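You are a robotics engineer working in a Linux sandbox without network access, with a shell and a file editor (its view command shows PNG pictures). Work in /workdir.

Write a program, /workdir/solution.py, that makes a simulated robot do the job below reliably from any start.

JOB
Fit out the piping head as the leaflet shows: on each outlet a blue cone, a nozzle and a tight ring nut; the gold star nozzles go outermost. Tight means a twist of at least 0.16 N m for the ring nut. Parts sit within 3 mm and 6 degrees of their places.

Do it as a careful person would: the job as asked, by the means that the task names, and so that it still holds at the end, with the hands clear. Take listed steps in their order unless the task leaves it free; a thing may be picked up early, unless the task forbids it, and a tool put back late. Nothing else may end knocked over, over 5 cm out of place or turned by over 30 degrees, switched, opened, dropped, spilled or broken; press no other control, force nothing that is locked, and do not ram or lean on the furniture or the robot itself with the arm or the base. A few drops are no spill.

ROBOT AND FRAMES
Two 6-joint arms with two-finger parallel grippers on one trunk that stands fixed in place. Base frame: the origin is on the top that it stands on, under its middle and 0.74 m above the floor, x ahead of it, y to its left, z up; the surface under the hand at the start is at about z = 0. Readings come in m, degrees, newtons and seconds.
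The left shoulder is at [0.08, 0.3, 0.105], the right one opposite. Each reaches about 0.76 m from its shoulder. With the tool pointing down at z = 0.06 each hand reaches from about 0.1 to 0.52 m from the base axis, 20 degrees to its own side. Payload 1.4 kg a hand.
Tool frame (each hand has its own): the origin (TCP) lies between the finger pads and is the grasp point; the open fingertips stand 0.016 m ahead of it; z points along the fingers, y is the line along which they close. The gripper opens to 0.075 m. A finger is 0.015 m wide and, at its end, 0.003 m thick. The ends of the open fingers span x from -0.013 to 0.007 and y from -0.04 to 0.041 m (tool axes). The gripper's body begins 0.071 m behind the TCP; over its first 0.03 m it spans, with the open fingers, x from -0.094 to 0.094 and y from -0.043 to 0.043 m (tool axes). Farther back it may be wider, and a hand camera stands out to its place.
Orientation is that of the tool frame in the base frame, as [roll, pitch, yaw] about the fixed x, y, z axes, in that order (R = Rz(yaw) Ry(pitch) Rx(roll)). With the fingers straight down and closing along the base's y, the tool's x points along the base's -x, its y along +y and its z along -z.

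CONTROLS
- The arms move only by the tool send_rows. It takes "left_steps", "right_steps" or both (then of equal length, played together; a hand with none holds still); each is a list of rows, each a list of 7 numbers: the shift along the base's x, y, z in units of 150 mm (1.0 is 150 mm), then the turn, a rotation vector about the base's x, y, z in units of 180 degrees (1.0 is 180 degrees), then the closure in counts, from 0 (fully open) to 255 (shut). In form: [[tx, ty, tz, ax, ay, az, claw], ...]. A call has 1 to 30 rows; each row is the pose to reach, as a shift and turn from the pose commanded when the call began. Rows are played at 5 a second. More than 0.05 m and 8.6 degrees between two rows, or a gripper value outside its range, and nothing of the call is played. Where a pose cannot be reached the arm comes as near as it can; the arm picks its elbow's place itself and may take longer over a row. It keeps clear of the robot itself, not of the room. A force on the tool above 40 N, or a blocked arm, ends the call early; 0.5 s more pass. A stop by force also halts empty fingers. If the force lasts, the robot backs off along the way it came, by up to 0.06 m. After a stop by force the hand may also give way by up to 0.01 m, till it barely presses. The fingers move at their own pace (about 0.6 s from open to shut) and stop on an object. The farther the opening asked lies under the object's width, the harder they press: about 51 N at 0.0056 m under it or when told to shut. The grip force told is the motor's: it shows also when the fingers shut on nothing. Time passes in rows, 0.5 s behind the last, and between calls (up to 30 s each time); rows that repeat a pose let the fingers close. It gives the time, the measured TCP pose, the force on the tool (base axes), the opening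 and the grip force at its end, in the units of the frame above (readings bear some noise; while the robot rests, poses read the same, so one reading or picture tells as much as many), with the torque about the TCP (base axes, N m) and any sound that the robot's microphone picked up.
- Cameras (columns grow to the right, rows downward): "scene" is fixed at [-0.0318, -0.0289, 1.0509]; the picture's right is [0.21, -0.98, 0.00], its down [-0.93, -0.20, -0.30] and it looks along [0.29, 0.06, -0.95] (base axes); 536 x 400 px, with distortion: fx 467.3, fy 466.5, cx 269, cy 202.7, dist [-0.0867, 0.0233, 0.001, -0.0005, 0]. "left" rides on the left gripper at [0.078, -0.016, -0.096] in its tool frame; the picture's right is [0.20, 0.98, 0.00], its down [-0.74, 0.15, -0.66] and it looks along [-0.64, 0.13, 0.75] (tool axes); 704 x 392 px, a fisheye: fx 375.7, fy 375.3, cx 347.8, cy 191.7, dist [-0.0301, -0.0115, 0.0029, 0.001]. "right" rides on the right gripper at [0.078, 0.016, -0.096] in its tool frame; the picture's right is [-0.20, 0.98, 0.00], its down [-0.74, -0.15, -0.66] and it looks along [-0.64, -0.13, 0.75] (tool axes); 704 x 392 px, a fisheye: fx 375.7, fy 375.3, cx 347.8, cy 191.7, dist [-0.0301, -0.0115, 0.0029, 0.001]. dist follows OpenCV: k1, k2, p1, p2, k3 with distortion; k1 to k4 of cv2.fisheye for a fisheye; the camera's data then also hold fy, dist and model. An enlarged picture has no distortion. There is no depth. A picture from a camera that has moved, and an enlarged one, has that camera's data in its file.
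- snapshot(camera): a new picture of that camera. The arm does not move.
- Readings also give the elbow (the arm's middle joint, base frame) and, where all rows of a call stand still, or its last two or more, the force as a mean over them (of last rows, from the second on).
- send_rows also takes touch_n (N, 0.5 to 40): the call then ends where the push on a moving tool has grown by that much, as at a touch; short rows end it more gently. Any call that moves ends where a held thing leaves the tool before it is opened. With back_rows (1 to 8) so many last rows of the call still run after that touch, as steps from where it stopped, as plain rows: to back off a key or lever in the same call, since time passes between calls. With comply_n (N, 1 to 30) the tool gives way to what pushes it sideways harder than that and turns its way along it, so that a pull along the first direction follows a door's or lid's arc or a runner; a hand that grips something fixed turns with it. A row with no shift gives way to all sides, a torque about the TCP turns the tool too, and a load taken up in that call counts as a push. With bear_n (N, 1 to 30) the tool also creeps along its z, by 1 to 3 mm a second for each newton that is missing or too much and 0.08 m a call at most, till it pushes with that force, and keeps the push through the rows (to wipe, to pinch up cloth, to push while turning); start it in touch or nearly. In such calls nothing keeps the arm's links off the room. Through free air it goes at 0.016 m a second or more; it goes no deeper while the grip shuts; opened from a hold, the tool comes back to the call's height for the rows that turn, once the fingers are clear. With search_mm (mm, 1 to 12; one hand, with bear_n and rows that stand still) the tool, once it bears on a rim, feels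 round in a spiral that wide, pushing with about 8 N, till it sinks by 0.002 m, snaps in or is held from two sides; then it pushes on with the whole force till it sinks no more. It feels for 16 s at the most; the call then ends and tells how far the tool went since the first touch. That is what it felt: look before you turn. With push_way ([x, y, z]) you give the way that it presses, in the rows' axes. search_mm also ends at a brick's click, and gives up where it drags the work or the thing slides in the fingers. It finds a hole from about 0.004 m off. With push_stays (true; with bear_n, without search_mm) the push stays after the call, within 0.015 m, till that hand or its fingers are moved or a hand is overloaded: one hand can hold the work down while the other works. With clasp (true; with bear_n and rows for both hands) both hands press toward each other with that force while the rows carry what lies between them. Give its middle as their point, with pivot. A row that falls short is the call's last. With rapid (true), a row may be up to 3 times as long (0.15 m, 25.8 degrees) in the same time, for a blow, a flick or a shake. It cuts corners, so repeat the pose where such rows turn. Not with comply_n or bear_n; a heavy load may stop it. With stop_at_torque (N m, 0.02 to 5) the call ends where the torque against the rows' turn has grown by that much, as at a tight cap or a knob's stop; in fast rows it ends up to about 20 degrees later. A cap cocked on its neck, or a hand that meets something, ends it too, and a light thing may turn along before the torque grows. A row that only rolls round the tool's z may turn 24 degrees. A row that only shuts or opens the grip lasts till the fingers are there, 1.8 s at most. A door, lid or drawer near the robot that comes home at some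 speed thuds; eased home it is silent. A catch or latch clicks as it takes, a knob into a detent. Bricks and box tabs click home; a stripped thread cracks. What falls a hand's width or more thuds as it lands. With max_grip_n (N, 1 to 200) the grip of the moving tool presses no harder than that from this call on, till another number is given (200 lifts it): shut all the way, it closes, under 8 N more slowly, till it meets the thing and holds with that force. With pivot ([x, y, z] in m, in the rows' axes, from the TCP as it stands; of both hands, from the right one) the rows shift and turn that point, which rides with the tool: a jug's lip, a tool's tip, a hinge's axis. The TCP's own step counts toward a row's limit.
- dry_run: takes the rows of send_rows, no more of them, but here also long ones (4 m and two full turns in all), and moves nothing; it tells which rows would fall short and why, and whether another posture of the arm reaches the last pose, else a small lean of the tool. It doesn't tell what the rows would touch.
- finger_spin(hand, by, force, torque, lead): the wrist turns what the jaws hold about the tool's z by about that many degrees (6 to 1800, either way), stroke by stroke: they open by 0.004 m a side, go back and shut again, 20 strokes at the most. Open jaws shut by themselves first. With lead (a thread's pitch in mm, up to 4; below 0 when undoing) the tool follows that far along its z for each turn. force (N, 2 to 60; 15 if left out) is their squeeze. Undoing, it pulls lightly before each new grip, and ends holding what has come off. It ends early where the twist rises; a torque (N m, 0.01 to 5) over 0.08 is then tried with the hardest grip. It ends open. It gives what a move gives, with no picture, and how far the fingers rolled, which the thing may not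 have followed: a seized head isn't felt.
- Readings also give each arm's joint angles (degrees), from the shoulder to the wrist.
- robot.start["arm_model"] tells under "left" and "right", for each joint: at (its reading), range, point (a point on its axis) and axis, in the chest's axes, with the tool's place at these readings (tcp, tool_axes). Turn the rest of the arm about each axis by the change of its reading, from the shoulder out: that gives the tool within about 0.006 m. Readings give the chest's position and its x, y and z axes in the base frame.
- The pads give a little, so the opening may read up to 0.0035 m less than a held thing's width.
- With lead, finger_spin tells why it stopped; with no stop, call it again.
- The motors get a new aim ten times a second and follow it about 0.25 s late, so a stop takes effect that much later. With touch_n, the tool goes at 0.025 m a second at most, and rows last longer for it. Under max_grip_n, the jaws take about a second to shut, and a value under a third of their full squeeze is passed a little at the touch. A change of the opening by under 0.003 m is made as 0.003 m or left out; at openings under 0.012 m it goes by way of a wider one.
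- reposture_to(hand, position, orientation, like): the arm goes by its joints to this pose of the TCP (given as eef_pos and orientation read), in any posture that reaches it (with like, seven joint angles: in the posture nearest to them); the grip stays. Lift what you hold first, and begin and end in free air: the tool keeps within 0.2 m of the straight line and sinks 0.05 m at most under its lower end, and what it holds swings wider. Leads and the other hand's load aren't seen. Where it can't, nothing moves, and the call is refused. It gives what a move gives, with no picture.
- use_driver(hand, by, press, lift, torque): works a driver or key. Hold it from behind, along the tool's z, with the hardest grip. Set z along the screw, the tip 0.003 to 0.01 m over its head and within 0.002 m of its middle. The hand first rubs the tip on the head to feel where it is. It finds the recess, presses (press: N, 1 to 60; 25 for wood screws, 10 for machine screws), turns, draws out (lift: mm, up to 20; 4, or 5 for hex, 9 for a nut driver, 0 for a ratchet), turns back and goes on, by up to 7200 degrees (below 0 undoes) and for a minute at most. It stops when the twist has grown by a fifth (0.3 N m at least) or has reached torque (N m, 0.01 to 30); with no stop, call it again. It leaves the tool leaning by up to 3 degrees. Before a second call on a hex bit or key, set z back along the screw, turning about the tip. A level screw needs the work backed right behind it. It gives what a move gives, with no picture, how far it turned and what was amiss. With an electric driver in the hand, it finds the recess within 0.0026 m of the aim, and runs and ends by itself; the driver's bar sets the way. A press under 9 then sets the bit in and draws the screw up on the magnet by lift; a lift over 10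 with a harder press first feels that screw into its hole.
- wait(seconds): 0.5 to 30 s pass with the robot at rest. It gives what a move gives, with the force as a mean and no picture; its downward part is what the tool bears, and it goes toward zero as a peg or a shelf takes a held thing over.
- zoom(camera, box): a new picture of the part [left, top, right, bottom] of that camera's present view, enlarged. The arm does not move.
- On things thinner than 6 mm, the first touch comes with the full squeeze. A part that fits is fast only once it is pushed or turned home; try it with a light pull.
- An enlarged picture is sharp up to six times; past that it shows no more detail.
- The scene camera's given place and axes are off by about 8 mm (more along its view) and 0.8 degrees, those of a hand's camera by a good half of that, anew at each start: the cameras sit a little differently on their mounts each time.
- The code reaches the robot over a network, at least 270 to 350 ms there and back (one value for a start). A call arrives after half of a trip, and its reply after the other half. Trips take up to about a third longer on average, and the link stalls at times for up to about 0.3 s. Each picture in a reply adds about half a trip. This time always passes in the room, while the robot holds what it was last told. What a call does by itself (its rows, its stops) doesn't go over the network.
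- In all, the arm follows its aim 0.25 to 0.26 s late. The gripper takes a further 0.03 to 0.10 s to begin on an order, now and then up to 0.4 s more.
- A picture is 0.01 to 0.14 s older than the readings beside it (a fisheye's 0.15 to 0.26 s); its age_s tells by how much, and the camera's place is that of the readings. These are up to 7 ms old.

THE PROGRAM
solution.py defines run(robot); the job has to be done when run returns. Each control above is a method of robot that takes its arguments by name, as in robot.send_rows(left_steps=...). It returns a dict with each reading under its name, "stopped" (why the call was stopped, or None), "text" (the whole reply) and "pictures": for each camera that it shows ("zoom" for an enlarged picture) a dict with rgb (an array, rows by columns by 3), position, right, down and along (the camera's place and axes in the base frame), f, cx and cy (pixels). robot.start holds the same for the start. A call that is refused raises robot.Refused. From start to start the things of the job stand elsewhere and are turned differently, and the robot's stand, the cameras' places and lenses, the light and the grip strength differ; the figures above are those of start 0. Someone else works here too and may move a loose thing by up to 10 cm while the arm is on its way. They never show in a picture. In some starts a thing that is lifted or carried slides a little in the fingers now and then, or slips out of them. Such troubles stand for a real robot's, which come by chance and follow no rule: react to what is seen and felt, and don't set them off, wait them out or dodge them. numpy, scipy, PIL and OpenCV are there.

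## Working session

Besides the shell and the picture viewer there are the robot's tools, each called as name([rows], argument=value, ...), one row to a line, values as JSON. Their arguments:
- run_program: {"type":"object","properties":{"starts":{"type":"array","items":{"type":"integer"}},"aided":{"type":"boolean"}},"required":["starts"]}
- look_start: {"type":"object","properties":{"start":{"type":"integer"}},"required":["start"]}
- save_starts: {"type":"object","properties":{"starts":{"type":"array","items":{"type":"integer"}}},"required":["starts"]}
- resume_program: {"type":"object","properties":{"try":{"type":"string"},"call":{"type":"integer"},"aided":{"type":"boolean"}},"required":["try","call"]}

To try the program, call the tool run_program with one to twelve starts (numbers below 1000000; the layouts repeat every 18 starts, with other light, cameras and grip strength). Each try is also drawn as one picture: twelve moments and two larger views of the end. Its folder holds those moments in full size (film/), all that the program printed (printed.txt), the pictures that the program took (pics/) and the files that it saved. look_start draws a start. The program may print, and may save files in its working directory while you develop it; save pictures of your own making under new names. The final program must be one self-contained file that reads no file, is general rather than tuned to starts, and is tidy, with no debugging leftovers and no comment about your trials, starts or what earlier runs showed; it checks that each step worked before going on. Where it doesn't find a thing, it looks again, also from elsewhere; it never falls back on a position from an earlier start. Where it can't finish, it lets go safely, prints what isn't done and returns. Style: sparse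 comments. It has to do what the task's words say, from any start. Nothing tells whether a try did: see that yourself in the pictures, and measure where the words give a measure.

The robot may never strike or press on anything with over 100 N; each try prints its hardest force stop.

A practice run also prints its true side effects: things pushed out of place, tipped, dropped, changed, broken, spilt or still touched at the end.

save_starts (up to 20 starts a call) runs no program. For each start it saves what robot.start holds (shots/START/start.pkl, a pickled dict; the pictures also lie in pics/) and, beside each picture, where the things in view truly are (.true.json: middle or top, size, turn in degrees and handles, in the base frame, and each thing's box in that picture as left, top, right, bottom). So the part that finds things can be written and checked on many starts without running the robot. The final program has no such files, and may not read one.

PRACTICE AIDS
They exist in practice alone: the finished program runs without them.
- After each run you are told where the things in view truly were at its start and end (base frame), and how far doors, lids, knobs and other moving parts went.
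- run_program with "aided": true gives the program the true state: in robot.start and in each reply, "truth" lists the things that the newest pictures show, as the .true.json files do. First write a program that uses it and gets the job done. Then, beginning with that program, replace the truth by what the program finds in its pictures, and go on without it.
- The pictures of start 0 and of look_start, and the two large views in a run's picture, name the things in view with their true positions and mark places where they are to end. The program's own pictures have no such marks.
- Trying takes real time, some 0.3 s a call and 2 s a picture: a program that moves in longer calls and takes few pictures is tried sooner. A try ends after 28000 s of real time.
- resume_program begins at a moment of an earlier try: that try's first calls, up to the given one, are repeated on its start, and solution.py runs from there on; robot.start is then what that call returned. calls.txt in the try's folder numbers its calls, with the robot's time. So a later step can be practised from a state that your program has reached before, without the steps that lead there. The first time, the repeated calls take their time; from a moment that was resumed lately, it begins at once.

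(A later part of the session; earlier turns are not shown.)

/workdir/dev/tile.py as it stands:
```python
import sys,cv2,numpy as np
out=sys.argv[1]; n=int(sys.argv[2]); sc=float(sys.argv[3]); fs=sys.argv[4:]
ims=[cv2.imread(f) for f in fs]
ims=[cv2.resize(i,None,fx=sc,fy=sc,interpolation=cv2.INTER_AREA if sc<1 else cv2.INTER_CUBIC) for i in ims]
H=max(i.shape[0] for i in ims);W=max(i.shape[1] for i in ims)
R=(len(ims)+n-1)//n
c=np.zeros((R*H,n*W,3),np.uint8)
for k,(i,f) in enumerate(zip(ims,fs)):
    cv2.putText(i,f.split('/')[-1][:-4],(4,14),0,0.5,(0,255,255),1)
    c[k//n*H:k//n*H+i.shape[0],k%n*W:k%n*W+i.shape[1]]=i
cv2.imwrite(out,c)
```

run_program(starts=[2022,2023,2024,2025,2026,2027,2028,2029,2030,2031,2032,2033])

```text
start 2022: the program ran to its end; ended at 1574 s after 903 calls; force stops 0; side effects: none; picture: runs/036_start2022/film.png
truly, at the start (base frame, m): piping head middle [0.172, 0.011, 0.034], turned 103.0 degrees; blue cone middle [0.269, 0.296, 0.027], turned -16.0 degrees; star nozzle middle [0.333, 0.031, 0.035], turned -173.0 degrees; blue cone middle [0.14, 0.21, 0.013], turned -116.0 degrees; plain nozzle middle [0.482, 0.066, 0.035], turned 149.0 degrees; blue cone middle [0.299, -0.091, 0.027], turned 146.0 degrees; plain nozzle middle [0.479, 0.009, 0.035], turned 40.0 degrees; blue cone middle [0.286, -0.149, 0.027], turned -177.0 degrees; star nozzle middle [0.325, 0.155, 0.035], turned -107.0 degrees; ring nut middle [0.334, 0.354, 0.021], turned -148.0 degrees; ring nut middle [0.39, 0.09, 0.021], turned 105.0 degrees; ring nut middle [0.417, -0.09, 0.021], turned 147.0 degrees; ring nut middle [0.417, -0.306, 0.021], turned 11.0 degrees; nozzle board middle [0.335, -0.007, 0.011], turned -91.0 degrees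; piping head leaflet middle [0.615, 0.03, 0.133], turned -90.0 degrees
truly, at the end (base frame, m): piping head middle [0.168, 0.01, 0.034], turned 102.0 degrees; star nozzle middle [0.183, -0.093, 0.086], turned 140.0 degrees; plain nozzle middle [0.154, 0.044, 0.082], turned 142.0 degrees; plain nozzle middle [0.168, -0.024, 0.084], turned 118.0 degrees; star nozzle middle [0.139, 0.112, 0.08], turned -124.0 degrees; ring nut middle [0.143, 0.113, 0.055], turned 123.0 degrees; ring nut middle [0.158, 0.045, 0.057], turned 74.0 degrees; ring nut middle [0.172, -0.024, 0.059], turned -171.0 degrees; ring nut middle [0.187, -0.092, 0.061], turned 55.0 degrees
Setback: a star is not where it was seen
Setback: the right hand did not get down to the star
All four outlets are fitted and their nuts are tight.

start 2023: the program ran to its end; ended at 1512 s after 902 calls; force stops 0; side effects: none; picture: runs/036_start2023/film.png
truly, at the start (base frame, m): piping head middle [0.172, -0.04, 0.035], turned -113.0 degrees; blue cone middle [0.221, 0.291, 0.027], turned 42.0 degrees; star nozzle middle [0.343, -0.155, 0.035], turned -144.0 degrees; blue cone middle [0.189, 0.223, 0.027], turned -55.0 degrees; plain nozzle middle [0.378, -0.212, 0.035], turned -11.0 degrees; blue cone middle [0.267, -0.244, 0.027], turned -90.0 degrees; plain nozzle middle [0.466, 0.17, 0.035], turned 47.0 degrees; blue cone middle [0.298, -0.317, 0.027], turned 134.0 degrees; star nozzle middle [0.33, 0.164, 0.035], turned 12.0 degrees; ring nut middle [0.396, 0.347, 0.021], turned 69.0 degrees; ring nut middle [0.469, 0.084, 0.021], turned -12.0 degrees; ring nut middle [0.352, 0.018, 0.021], turned 0.0 degrees; ring nut middle [0.444, -0.313, 0.021], turned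 -129.0 degrees; nozzle board middle [0.334, -0.029, 0.011], turned -90.0 degrees; piping head leaflet middle [0.613, -0.015, 0.133], turned -90.0 degrees
truly, at the end (base frame, m): piping head middle [0.168, -0.039, 0.034], turned -112.0 degrees; star nozzle middle [0.122, -0.136, 0.079], turned -111.0 degrees; plain nozzle middle [0.149, -0.071, 0.082], turned -17.0 degrees; plain nozzle middle [0.175, -0.006, 0.085], turned 40.0 degrees; star nozzle middle [0.201, 0.058, 0.088], turned -7.0 degrees; ring nut middle [0.205, 0.058, 0.062], turned -44.0 degrees; ring nut middle [0.126, -0.136, 0.054], turned -134.0 degrees; ring nut middle [0.178, -0.007, 0.06], turned 10.0 degrees; ring nut middle [0.152, -0.071, 0.057], turned -64.0 degrees
All four outlets are fitted and their nuts are tight.

start 2024: the program ran to its end; ended at 1475 s after 833 calls; force stops 0; side effects: none; picture: runs/036_start2024/film.png
truly, at the start (base frame, m): piping head middle [0.254, -0.013, 0.036], turned -88.0 degrees; blue cone middle [0.287, 0.288, 0.027], turned -164.0 degrees; star nozzle middle [0.357, 0.055, 0.035], turned 14.0 degrees; blue cone middle [0.171, -0.123, 0.015], turned 138.0 degrees; plain nozzle middle [0.394, -0.187, 0.035], turned -16.0 degrees; blue cone middle [0.272, -0.227, 0.027], turned -88.0 degrees; plain nozzle middle [0.466, 0.074, 0.035], turned 165.0 degrees; blue cone middle [0.13, -0.125, 0.014], turned 151.0 degrees; star nozzle middle [0.478, -0.034, 0.035], turned 177.0 degrees; ring nut middle [0.367, 0.369, 0.021], turned 118.0 degrees; ring nut middle [0.322, 0.205, 0.021], turned 173.0 degrees; ring nut middle [0.37, -0.056, 0.021], turned -50.0 degrees; ring nut middle [0.402, -0.287, 0.021], turned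 -13.0 degrees; nozzle board middle [0.329, -0.01, 0.011], turned -88.0 degrees; piping head leaflet middle [0.61, -0.009, 0.133], turned -89.0 degrees
truly, at the end (base frame, m): piping head middle [0.254, -0.013, 0.036], turned -88.0 degrees; star nozzle middle [0.251, 0.093, 0.086], turned 7.0 degrees; plain nozzle middle [0.256, -0.048, 0.086], turned 14.0 degrees; plain nozzle middle [0.253, 0.023, 0.086], turned 129.0 degrees; star nozzle middle [0.259, -0.118, 0.086], turned -164.0 degrees; ring nut middle [0.25, 0.092, 0.06], turned 31.0 degrees; ring nut middle [0.253, 0.022, 0.06], turned 124.0 degrees; ring nut middle [0.256, -0.048, 0.06], turned -40.0 degrees; ring nut middle [0.258, -0.118, 0.06], turned 48.0 degrees
Setback: a plain lies otherwise than it seemed
All four outlets are fitted and their nuts are tight.

start 2025: the program ran to its end; ended at 1361 s after 812 calls; force stops 0; side effects: none; picture: runs/036_start2025/film.png
truly, at the start (base frame, m): piping head middle [0.26, -0.02, 0.036], turned -90.0 degrees; blue cone middle [0.254, 0.325, 0.027], turned 121.0 degrees; star nozzle middle [0.428, 0.19, 0.035], turned 32.0 degrees; blue cone middle [0.186, 0.024, 0.027], turned -91.0 degrees; plain nozzle middle [0.381, -0.122, 0.035], turned 122.0 degrees; blue cone middle [0.163, -0.198, 0.015], turned -79.0 degrees; plain nozzle middle [0.464, -0.231, 0.035], turned -150.0 degrees; blue cone middle [0.255, -0.332, 0.027], turned -95.0 degrees; star nozzle middle [0.454, 0.111, 0.035], turned 155.0 degrees; ring nut middle [0.459, 0.252, 0.021], turned -81.0 degrees; ring nut middle [0.449, -0.013, 0.021], turned -16.0 degrees; ring nut middle [0.474, -0.12, 0.021], turned -143.0 degrees; ring nut middle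 [0.435, -0.314, 0.021], turned 71.0 degrees; nozzle board middle [0.335, -0.02, 0.011], turned -90.0 degrees; piping head leaflet middle [0.615, -0.02, 0.133], turned -90.0 degrees
truly, at the end (base frame, m): piping head middle [0.259, -0.019, 0.036], turned -90.0 degrees; plain nozzle middle [0.26, -0.054, 0.086], turned 123.0 degrees; plain nozzle middle [0.259, 0.016, 0.086], turned -87.0 degrees; star nozzle middle [0.259, -0.124, 0.086], turned 111.0 degrees; ring nut middle [0.259, 0.086, 0.06], turned -158.0 degrees; ring nut middle [0.259, 0.016, 0.06], turned 0.0 degrees; ring nut middle [0.259, -0.054, 0.06], turned -172.0 degrees; ring nut middle [0.259, -0.124, 0.06], turned 108.0 degrees
All four outlets are fitted and their nuts are tight.

start 2026: the program ran to its end; ended at 1432 s after 826 calls; force stops 0; side effects: none; picture: runs/036_start2026/film.png
truly, at the start (base frame, m): piping head middle [0.184, 0.049, 0.036], turned 82.0 degrees; blue cone middle [0.221, 0.27, 0.027], turned -45.0 degrees; star nozzle middle [0.37, 0.097, 0.035], turned 104.0 degrees; blue cone middle [0.176, 0.387, 0.027], turned 162.0 degrees; plain nozzle middle [0.321, 0.114, 0.035], turned 91.0 degrees; blue cone middle [0.293, 0.018, 0.027], turned -158.0 degrees; plain nozzle middle [0.385, -0.14, 0.035], turned 102.0 degrees; blue cone middle [0.258, -0.261, 0.027], turned -69.0 degrees; star nozzle middle [0.462, 0.272, 0.035], turned 104.0 degrees; ring nut middle [0.313, 0.389, 0.021], turned -22.0 degrees; ring nut middle [0.323, 0.267, 0.021], turned -134.0 degrees; ring nut middle [0.313, -0.099, 0.021], turned -107.0 degrees; ring nut middle [0.422, -0.235, 0.021], turned -21.0 degrees; nozzle board middle [0.326, 0.071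, 0.011], turned -88.0 degrees; piping head leaflet middle [0.614, 0.065, 0.133], turned -92.0 degrees
truly, at the end (base frame, m): piping head middle [0.183, 0.049, 0.036], turned 82.0 degrees; star nozzle middle [0.168, -0.055, 0.086], turned 57.0 degrees; plain nozzle middle [0.188, 0.084, 0.086], turned 46.0 degrees; plain nozzle middle [0.179, 0.015, 0.086], turned 119.0 degrees; blue cone middle [0.168, -0.055, 0.065], turned -3.0 degrees; star nozzle middle [0.199, 0.153, 0.086], turned 83.0 degrees; ring nut middle [0.198, 0.153, 0.06], turned -75.0 degrees; ring nut middle [0.188, 0.084, 0.06], turned 130.0 degrees; ring nut middle [0.178, 0.014, 0.06], turned -37.0 degrees; ring nut middle [0.168, -0.055, 0.06], turned 46.0 degrees
All four outlets are fitted and their nuts are tight.

start 2027: the program ran to its end; ended at 1458 s after 895 calls; force stops 0; side effects: none; picture: runs/036_start2027/film.png
truly, at the start (base frame, m): piping head middle [0.26, -0.02, 0.036], turned -90.0 degrees; blue cone middle [0.154, 0.314, 0.013], turned 29.0 degrees; star nozzle middle [0.468, 0.148, 0.035], turned -107.0 degrees; blue cone middle [0.166, 0.184, 0.015], turned -13.0 degrees; plain nozzle middle [0.337, -0.086, 0.035], turned 13.0 degrees; blue cone middle [0.271, -0.347, 0.027], turned -68.0 degrees; plain nozzle middle [0.389, -0.026, 0.035], turned 36.0 degrees; blue cone middle [0.187, -0.053, 0.027], turned 166.0 degrees; star nozzle middle [0.451, 0.076, 0.035], turned 90.0 degrees; ring nut middle [0.311, 0.329, 0.021], turned -163.0 degrees; ring nut middle [0.47, -0.068, 0.021], turned 88.0 degrees; ring nut middle [0.472, -0.229, 0.021], turned 150.0 degrees; ring nut middle [0.349, -0.379, 0.021], turned -49.0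 degrees; nozzle board middle [0.335, -0.02, 0.011], turned -90.0 degrees; piping head leaflet middle [0.615, -0.02, 0.133], turned -90.0 degrees
truly, at the end (base frame, m): piping head middle [0.26, -0.02, 0.036], turned -90.0 degrees; star nozzle middle [0.26, 0.086, 0.086], turned -114.0 degrees; plain nozzle middle [0.26, -0.055, 0.086], turned 23.0 degrees; plain nozzle middle [0.26, 0.015, 0.086], turned 57.0 degrees; star nozzle middle [0.26, -0.125, 0.086], turned 57.0 degrees; ring nut middle [0.26, 0.085, 0.06], turned 129.0 degrees; ring nut middle [0.26, 0.015, 0.06], turned 69.0 degrees; ring nut middle [0.26, -0.055, 0.06], turned -171.0 degrees; ring nut middle [0.26, -0.125, 0.06], turned -28.0 degrees
Setback: the left arm stopped: stopped in row 5 (left hand): the held thing left the tool; the commanded pose is now the measured one
Setback: a star sits on an outlet already
All four outlets are fitted and their nuts are tight.

start 2028: the program ran to its end; ended at 1335 s after 792 calls; force stops 0; side effects: none; picture: runs/036_start2028/film.png
truly, at the start (base frame, m): piping head middle [0.249, -0.019, 0.036], turned -87.0 degrees; blue cone middle [0.238, 0.296, 0.027], turned 60.0 degrees; star nozzle middle [0.441, 0.105, 0.035], turned -44.0 degrees; blue cone middle [0.156, -0.012, 0.015], turned -164.0 degrees; plain nozzle middle [0.429, -0.082, 0.035], turned -139.0 degrees; blue cone middle [0.278, -0.256, 0.027], turned 158.0 degrees; plain nozzle middle [0.377, 0.045, 0.035], turned -151.0 degrees; blue cone middle [0.264, -0.322, 0.027], turned -66.0 degrees; star nozzle middle [0.384, -0.008, 0.035], turned -32.0 degrees; ring nut middle [0.357, 0.315, 0.021], turned 79.0 degrees; ring nut middle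 [0.373, 0.136, 0.021], turned -176.0 degrees; ring nut middle [0.458, -0.142, 0.021], turned -4.0 degrees; ring nut middle [0.38, -0.39, 0.021], turned -39.0 degrees; piping head leaflet middle [0.622, -0.077, 0.133], turned -90.0 degrees; nozzle board middle [0.324, -0.015, 0.011], turned -87.0 degrees
truly, at the end (base frame, m): piping head middle [0.25, -0.019, 0.036], turned -87.0 degrees; star nozzle middle [0.245, 0.087, 0.086], turned -90.0 degrees; plain nozzle middle [0.252, -0.054, 0.086], turned -134.0 degrees; plain nozzle middle [0.248, 0.017, 0.086], turned -124.0 degrees; star nozzle middle [0.255, -0.124, 0.086], turned -32.0 degrees; ring nut middle [0.245, 0.086, 0.06], turned 12.0 degrees; ring nut middle [0.248, 0.016, 0.06], turned 148.0 degrees; ring nut middle [0.251, -0.054, 0.06], turned 45.0 degrees; ring nut middle [0.254, -0.124, 0.06], turned 106.0 degrees
Setback: a cone is not where it was seen
All four outlets are fitted and their nuts are tight.

start 2029: the program ran to its end; ended at 1369 s after 865 calls; force stops 0; side effects: none; picture: runs/036_start2029/film.png
truly, at the start (base frame, m): piping head middle [0.263, 0.073, 0.036], turned -90.0 degrees; blue cone middle [0.287, 0.419, 0.027], turned 91.0 degrees; star nozzle middle [0.48, 0.285, 0.035], turned 68.0 degrees; blue cone middle [0.228, 0.404, 0.027], turned -117.0 degrees; plain nozzle middle [0.383, -0.089, 0.035], turned -63.0 degrees; blue cone middle [0.173, -0.104, 0.015], turned 98.0 degrees; plain nozzle middle [0.43, 0.274, 0.035], turned -5.0 degrees; blue cone middle [0.254, -0.279, 0.027], turned -152.0 degrees; star nozzle middle [0.478, -0.06, 0.035], turned -106.0 degrees; ring nut middle [0.462, 0.373, 0.021], turned 131.0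 degrees; ring nut middle [0.345, 0.283, 0.021], turned -127.0 degrees; ring nut middle [0.349, 0.117, 0.021], turned 168.0 degrees; ring nut middle [0.364, -0.306, 0.021], turned -28.0 degrees; piping head leaflet middle [0.624, 0.026, 0.133], turned -90.0 degrees; nozzle board middle [0.338, 0.073, 0.011], turned -90.0 degrees
truly, at the end (base frame, m): piping head middle [0.264, 0.073, 0.036], turned -90.0 degrees; star nozzle middle [0.265, 0.179, 0.086], turned 36.0 degrees; plain nozzle middle [0.264, 0.038, 0.086], turned -9.0 degrees; plain nozzle middle [0.264, 0.108, 0.086], turned -59.0 degrees; star nozzle middle [0.264, -0.032, 0.086], turned -119.0 degrees; ring nut middle [0.264, 0.108, 0.06], turned 57.0 degrees; ring nut middle [0.265, 0.178, 0.06], turned -154.0 degrees; ring nut middle [0.264, 0.038, 0.06], turned 122.0 degrees; ring nut middle [0.263, -0.032, 0.06], turned 56.0 degrees
Setback: a cone is not where it was seen
Setback: the right hand did not get down to the star
All four outlets are fitted and their nuts are tight.

start 2030: the program ran to its end; ended at 1480 s after 886 calls; force stops 0; side effects: none; picture: runs/036_start2030/film.png
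truly, at the start (base frame, m): piping head middle [0.21, -0.02, 0.036], turned -90.0 degrees; star nozzle middle [0.345, -0.142, 0.035], turned 172.0 degrees; blue cone middle [0.087, 0.072, 0.013], turned -103.0 degrees; plain nozzle middle [0.402, -0.014, 0.035], turned -41.0 degrees; blue cone middle [0.2, -0.309, 0.027], turned 37.0 degrees; plain nozzle middle [0.38, 0.094, 0.035], turned 122.0 degrees; blue cone middle [0.111, -0.152, 0.015], turned 166.0 degrees; star nozzle middle [0.299, -0.203, 0.035], turned -35.0 degrees; ring nut middle [0.28, 0.286, 0.021], turned -139.0 degrees; ring nut middle [0.415, 0.172, 0.021], turned -154.0 degrees; ring nut middle [0.369, -0.24, 0.021], turned -111.0 degrees; ring nut middle [0.3, -0.402, 0.021], turned -159.0 degrees; piping head leaflet middle [0.56, -0.053, 0.133], turned -90.0 degrees; nozzle board middle [0.285, -0.02, 0.011], turned -90.0 degrees
truly, at the end (base frame, m): piping head middle [0.209, -0.019, 0.036], turned -90.0 degrees; star nozzle middle [0.21, 0.085, 0.086], turned -151.0 degrees; plain nozzle middle [0.208, -0.055, 0.086], turned -14.0 degrees; plain nozzle middle [0.21, 0.016, 0.086], turned 62.0 degrees; star nozzle middle [0.209, -0.124, 0.086], turned -9.0 degrees; ring nut middle [0.21, 0.086, 0.06], turned 137.0 degrees; ring nut middle [0.209, 0.016, 0.06], turned 112.0 degrees; ring nut middle [0.209, -0.054, 0.06], turned -80.0 degrees; ring nut middle [0.208, -0.124, 0.06], turned -139.0 degrees
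All four outlets are fitted and their nuts are tight.

start 2031: the program ran to its end; ended at 1541 s after 923 calls; force stops 0; side effects: none; picture: runs/036_start2031/film.png
truly, at the start (base frame, m): piping head middle [0.26, -0.02, 0.036], turned -90.0 degrees; star nozzle middle [0.481, -0.135, 0.035], turned -54.0 degrees; blue cone middle [0.144, 0.034, 0.013], turned -142.0 degrees; plain nozzle middle [0.475, -0.073, 0.035], turned 8.0 degrees; blue cone middle [0.262, -0.263, 0.027], turned -123.0 degrees; plain nozzle middle [0.414, -0.174, 0.035], turned 74.0 degrees; blue cone middle [0.138, -0.106, 0.013], turned -154.0 degrees; star nozzle middle [0.387, 0.073, 0.035], turned -55.0 degrees; ring nut middle [0.371, 0.317, 0.021], turned -177.0 degrees; ring nut middle [0.454, 0.015, 0.021], turned 17.0 degrees; ring nut middle [0.351, -0.174, 0.021], turned 147.0 degrees; ring nut middle [0.406, -0.327, 0.021], turned -86.0 degrees; nozzle board middle [0.335, -0.02, 0.011], turned -90.0 degrees; piping head leaflet middle [0.62, -0.04, 0.133], turned -91.0 degrees
truly, at the end (base frame, m): piping head middle [0.26, -0.019, 0.036], turned -90.0 degrees; star nozzle middle [0.26, -0.124, 0.086], turned -25.0 degrees; plain nozzle middle [0.26, 0.016, 0.086], turned 41.0 degrees; plain nozzle middle [0.259, -0.054, 0.086], turned 103.0 degrees; star nozzle middle [0.26, 0.086, 0.086], turned -69.0 degrees; ring nut middle [0.26, 0.086, 0.06], turned 112.0 degrees; ring nut middle [0.26, 0.016, 0.06], turned -16.0 degrees; ring nut middle [0.26, -0.054, 0.06], turned -176.0 degrees; ring nut middle [0.26, -0.124, 0.06], turned -62.0 degrees
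All four outlets are fitted and their nuts are tight.

start 2032: the program ran to its end; ended at 1465 s after 898 calls; force stops 0; side effects: none; picture: runs/036_start2032/film.png
truly, at the start (base frame, m): piping head middle [0.208, -0.079, 0.036], turned 51.0 degrees; blue cone middle [0.25, 0.327, 0.027], turned 99.0 degrees; star nozzle middle [0.437, -0.028, 0.035], turned -177.0 degrees; blue cone middle [0.203, 0.179, 0.027], turned 35.0 degrees; plain nozzle middle [0.41, -0.167, 0.035], turned 85.0 degrees; blue cone middle [0.27, -0.262, 0.027], turned -88.0 degrees; plain nozzle middle [0.461, 0.051, 0.035], turned -119.0 degrees; blue cone middle [0.283, -0.405, 0.027], turned 71.0 degrees; star nozzle middle [0.385, -0.039, 0.035], turned 5.0 degrees; ring nut middle [0.423, 0.306, 0.021], turned 100.0 degrees; ring nut middle [0.406, 0.128, 0.021], turned -163.0 degrees; ring nut middle [0.397, -0.236, 0.021], turned -167.0 degrees; ring nut middle [0.36, -0.392, 0.021], turned 40.0 degrees; nozzle board middle [0.326, -0.044, 0.011], turned -88.0 degrees; piping head leaflet middle [0.605, -0.011, 0.133], turned -90.0 degrees
truly, at the end (base frame, m): piping head middle [0.206, -0.079, 0.036], turned 50.0 degrees; star nozzle middle [0.273, 0.002, 0.086], turned -151.0 degrees; plain nozzle middle [0.184, -0.105, 0.086], turned 117.0 degrees; plain nozzle middle [0.228, -0.052, 0.086], turned -146.0 degrees; star nozzle middle [0.139, -0.16, 0.086], turned 22.0 degrees; ring nut middle [0.139, -0.16, 0.06], turned 28.0 degrees; ring nut middle [0.273, 0.002, 0.06], turned 168.0 degrees; ring nut middle [0.184, -0.106, 0.06], turned -136.0 degrees; ring nut middle [0.229, -0.052, 0.06], turned 111.0 degrees
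Setback: the left arm stopped: stopped in row 4 (left hand): the held thing left the tool; the commanded pose is now the measured one
Setback: the left arm stopped: stopped in row 3 (left hand): the held thing left the tool; the commanded pose is now the measured one
Setback: a nut sits on an outlet already
All four outlets are fitted and their nuts are tight.

start 2033: the program ran to its end; ended at 1802 s after 1176 calls; force stops 0; side effects: none; picture: runs/036_start2033/film.png
truly, at the start (base frame, m): piping head middle [0.184, -0.202, 0.035], turned -91.0 degrees; blue cone middle [0.21, 0.168, 0.027], turned -150.0 degrees; star nozzle middle [0.388, 0.113, 0.035], turned 93.0 degrees; blue cone middle [0.223, 0.279, 0.027], turned -33.0 degrees; plain nozzle middle [0.475, -0.24, 0.035], turned 92.0 degrees; blue cone middle [0.274, -0.134, 0.027], turned -111.0 degrees; plain nozzle middle [0.462, 0.082, 0.035], turned 93.0 degrees; blue cone middle [0.304, -0.271, 0.027], turned 114.0 degrees; star nozzle middle [0.336, -0.071, 0.035], turned -176.0 degrees; ring nut middle [0.343, 0.295, 0.021], turned 111.0 degrees; ring nut middle [0.33, 0.027, 0.021], turned 15.0 degrees; ring nut middle [0.465, -0.13, 0.021], turned -99.0 degrees; ring nut middle [0.411, -0.359, 0.021], turned -55.0 degrees; nozzle board middle [0.343, -0.066, 0.011], turned -90.0 degrees; piping head leaflet middle [0.616, -0.002, 0.133], turned -90.0 degrees
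truly, at the end (base frame, m): piping head middle [0.179, -0.202, 0.033], turned -90.0 degrees; star nozzle middle [0.167, -0.097, 0.081], turned -34.0 degrees; plain nozzle middle [0.166, -0.167, 0.081], turned 20.0 degrees; blue cone middle [0.171, -0.307, 0.061], turned 58.0 degrees; star nozzle middle [0.166, -0.307, 0.081], turned 100.0 degrees; ring nut middle [0.173, -0.167, 0.056], turned 20.0 degrees; ring nut middle [0.173, -0.097, 0.056], turned -9.0 degrees; ring nut middle [0.173, -0.237, 0.056], turned -17.0 degrees; ring nut middle [0.173, -0.307, 0.056], turned 16.0 degrees
Setback: the left arm stopped: stopped in row 1 (left hand): the held thing left the tool; the commanded pose is now the measured one
All four outlets are fitted and their nuts are tight.
```

```bash
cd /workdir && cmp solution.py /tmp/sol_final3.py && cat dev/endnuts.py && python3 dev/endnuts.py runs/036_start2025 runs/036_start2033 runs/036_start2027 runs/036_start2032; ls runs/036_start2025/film
```

```text
# the last close-up of each nut in a run of the final build
import sys,glob,os,subprocess
out=[]
for d in sys.argv[1:]:
    P=sorted(glob.glob(f'/workdir/runs/{d}/pics/*.png'),key=lambda p:int(os.path.basename(p).split('_')[0]))
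    run=[]
    for p in P+['end']:
        if 'zoom' in p: run.append(p)
        else:
            if len(run)>=9: out.append(run[-1])
            run=[]
subprocess.run(['python3','/workdir/dev/tile.py','/tmp/t.png','8','0.22',*out])
00_0s.png
01_38s.png
02_99s.png
03_150s.png
04_213s.png
05_298s.png
06_464s.png
07_647s.png
08_805s.png
09_942s.png
10_1163s.png
11_1361s.pngTraceback (most recent call last):
  File "/workdir/dev/tile.py", line 5, in <module>
    H=max(i.shape[0] for i in ims);W=max(i.shape[1] for i in ims)
ValueError: max() iterable argument is empty
```

View /tmp/t.png

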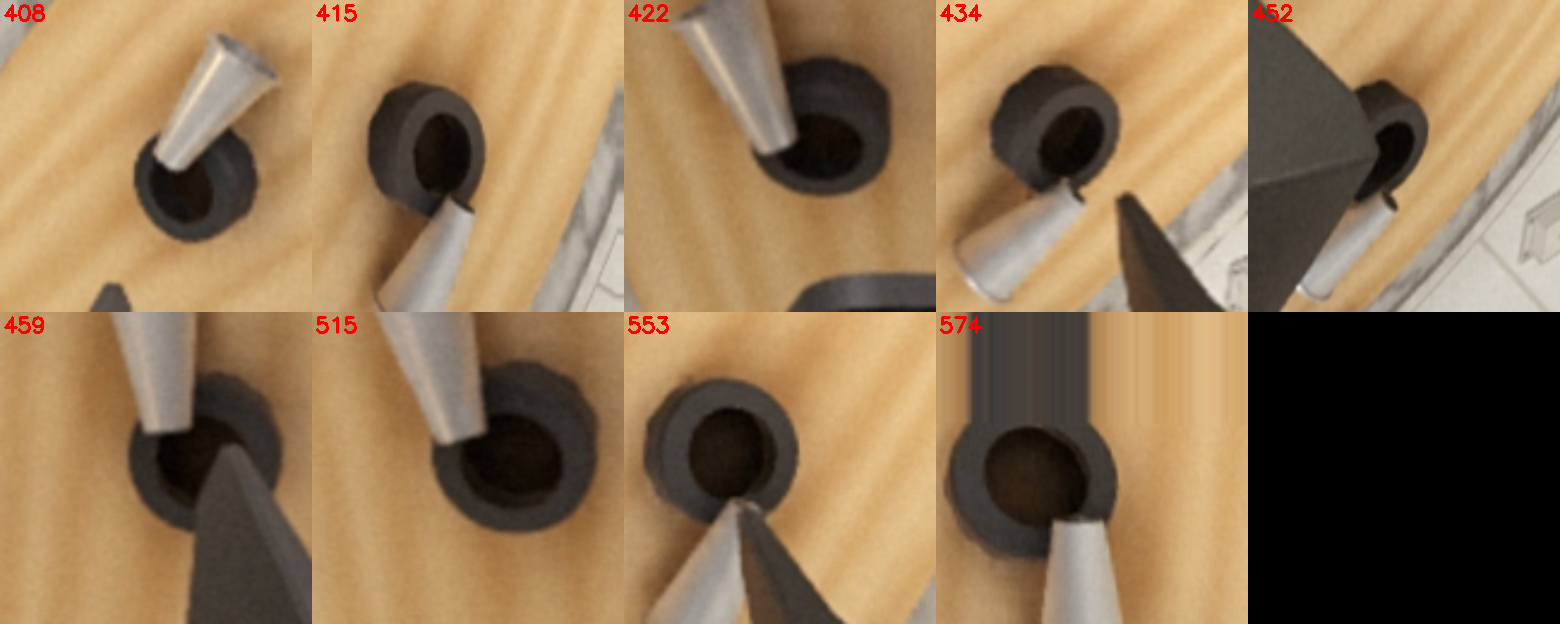

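```bash
cd /workdir && cmp solution.py /tmp/sol_final3.py && echo same && python3 dev/endnuts.py 036_start2025 036_start2033; ls -la /tmp/t.png; ls runs/036_start2025 runs/036_start2033
```

```text
same
-rw-r--r-- 1 agent agent 293143 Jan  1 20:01 /tmp/t.png
runs/036_start2025:
calls.txt
film
film.png
pics
printed.txt
solution.py

runs/036_start2033:
calls.txt
film
film.png
pics
printed.txt
solution.py
```

View /tmp/t.png

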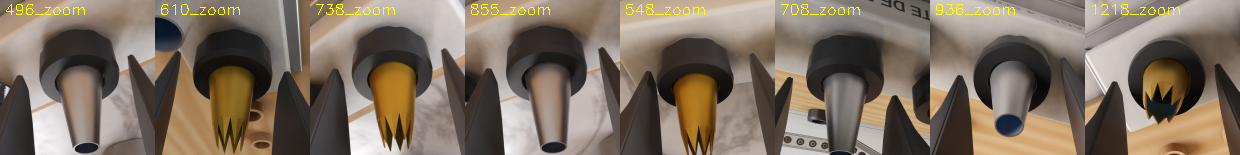

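```bash
cd /workdir && cat dev/endnuts.py; tail -15 runs/036_start2025/printed.txt; tail -15 runs/036_start2033/printed.txt; ls runs/036_start2025/film
```

```text
# the last close-up of each nut in a run of the final build
import sys,glob,os,subprocess
out=[]
for d in sys.argv[1:]:
    P=sorted(glob.glob(f'/workdir/runs/{d}/pics/*.png'),key=lambda p:int(os.path.basename(p).split('_')[0]))
    run=[]
    for p in P+['end']:
        if 'zoom' in p: run.append(p)
        else:
            if len(run)>=9: out.append(run[-1])
            run=[]
subprocess.run(['python3','/workdir/dev/tile.py','/tmp/t.png','8','0.22',*out])
All four outlets are fitted and their nuts are tight.
Setback: the left arm stopped: stopped in row 1 (left hand): the held thing left the tool; the commanded pose is now the measured one
All four outlets are fitted and their nuts are tight.
00_0s.png
01_38s.png
02_99s.png
03_150s.png
04_213s.png
05_298s.png
06_464s.png
07_647s.png
08_805s.png
09_942s.png
10_1163s.png
11_1361s.png
```

View /workdir/runs/036_start2025/film.png

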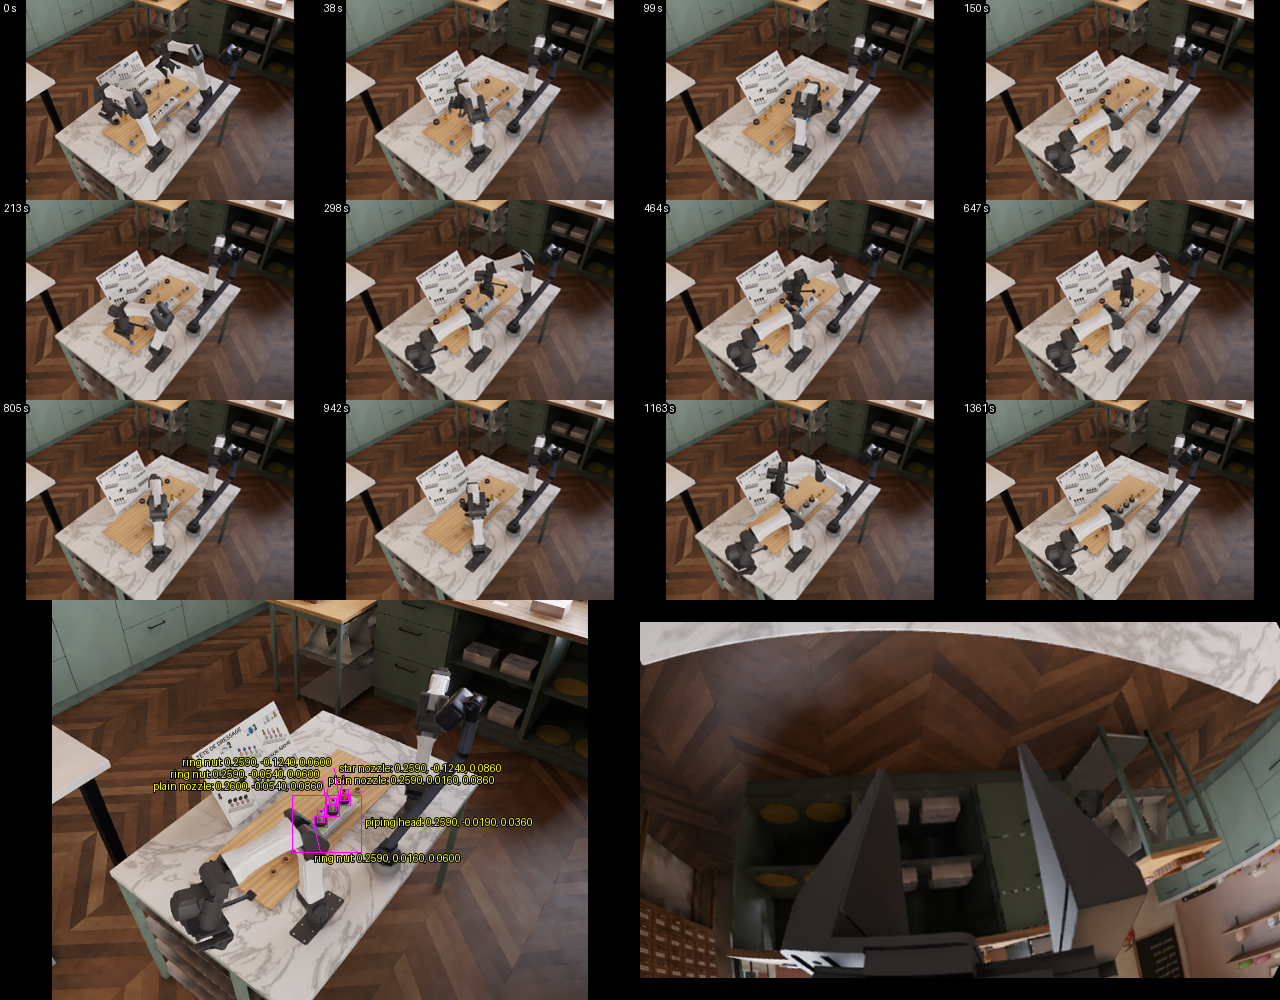

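View /workdir/runs/036_start2033/film.png

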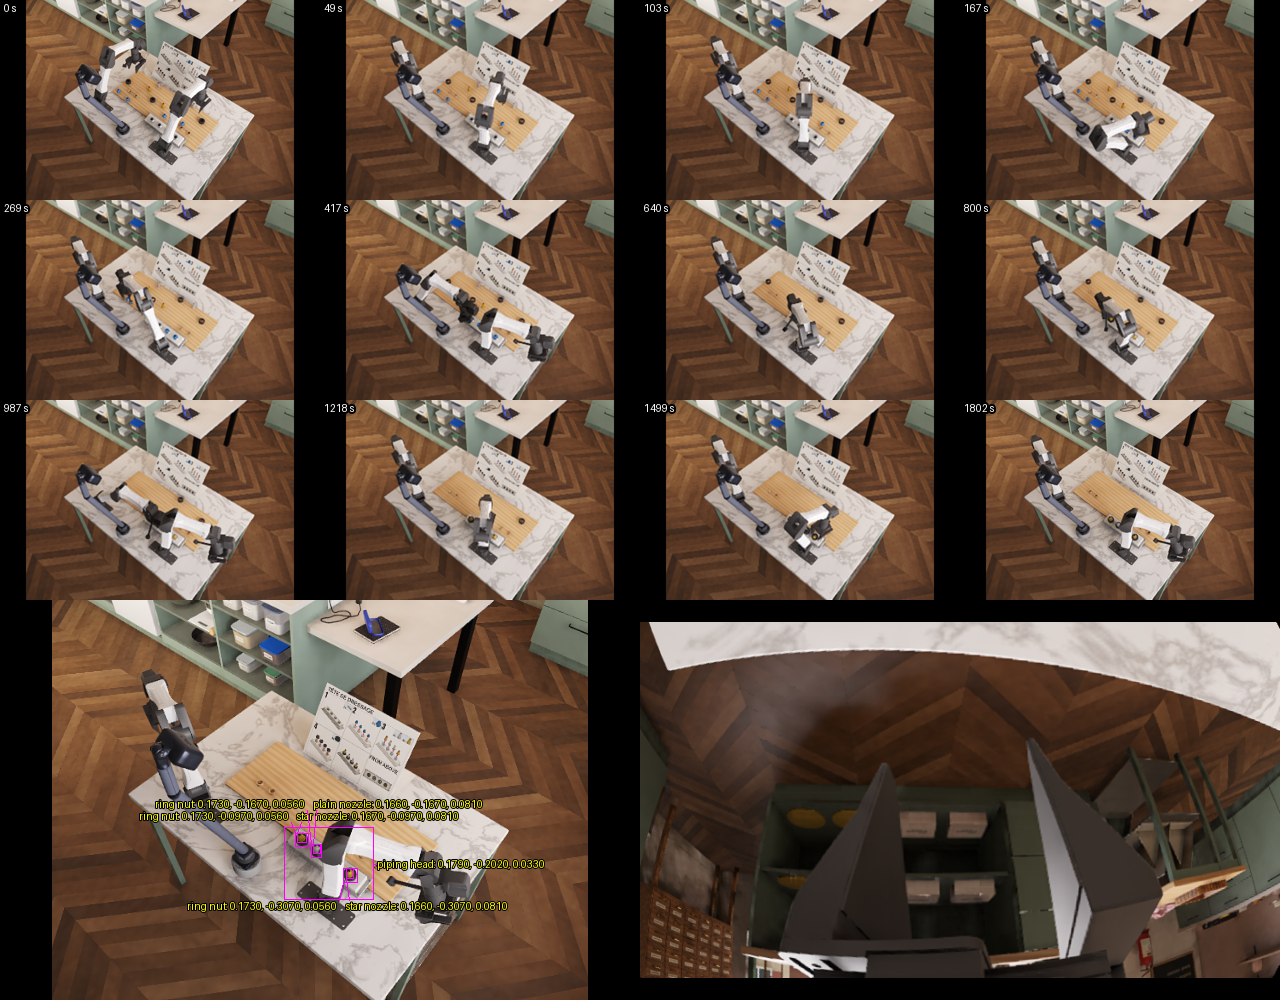

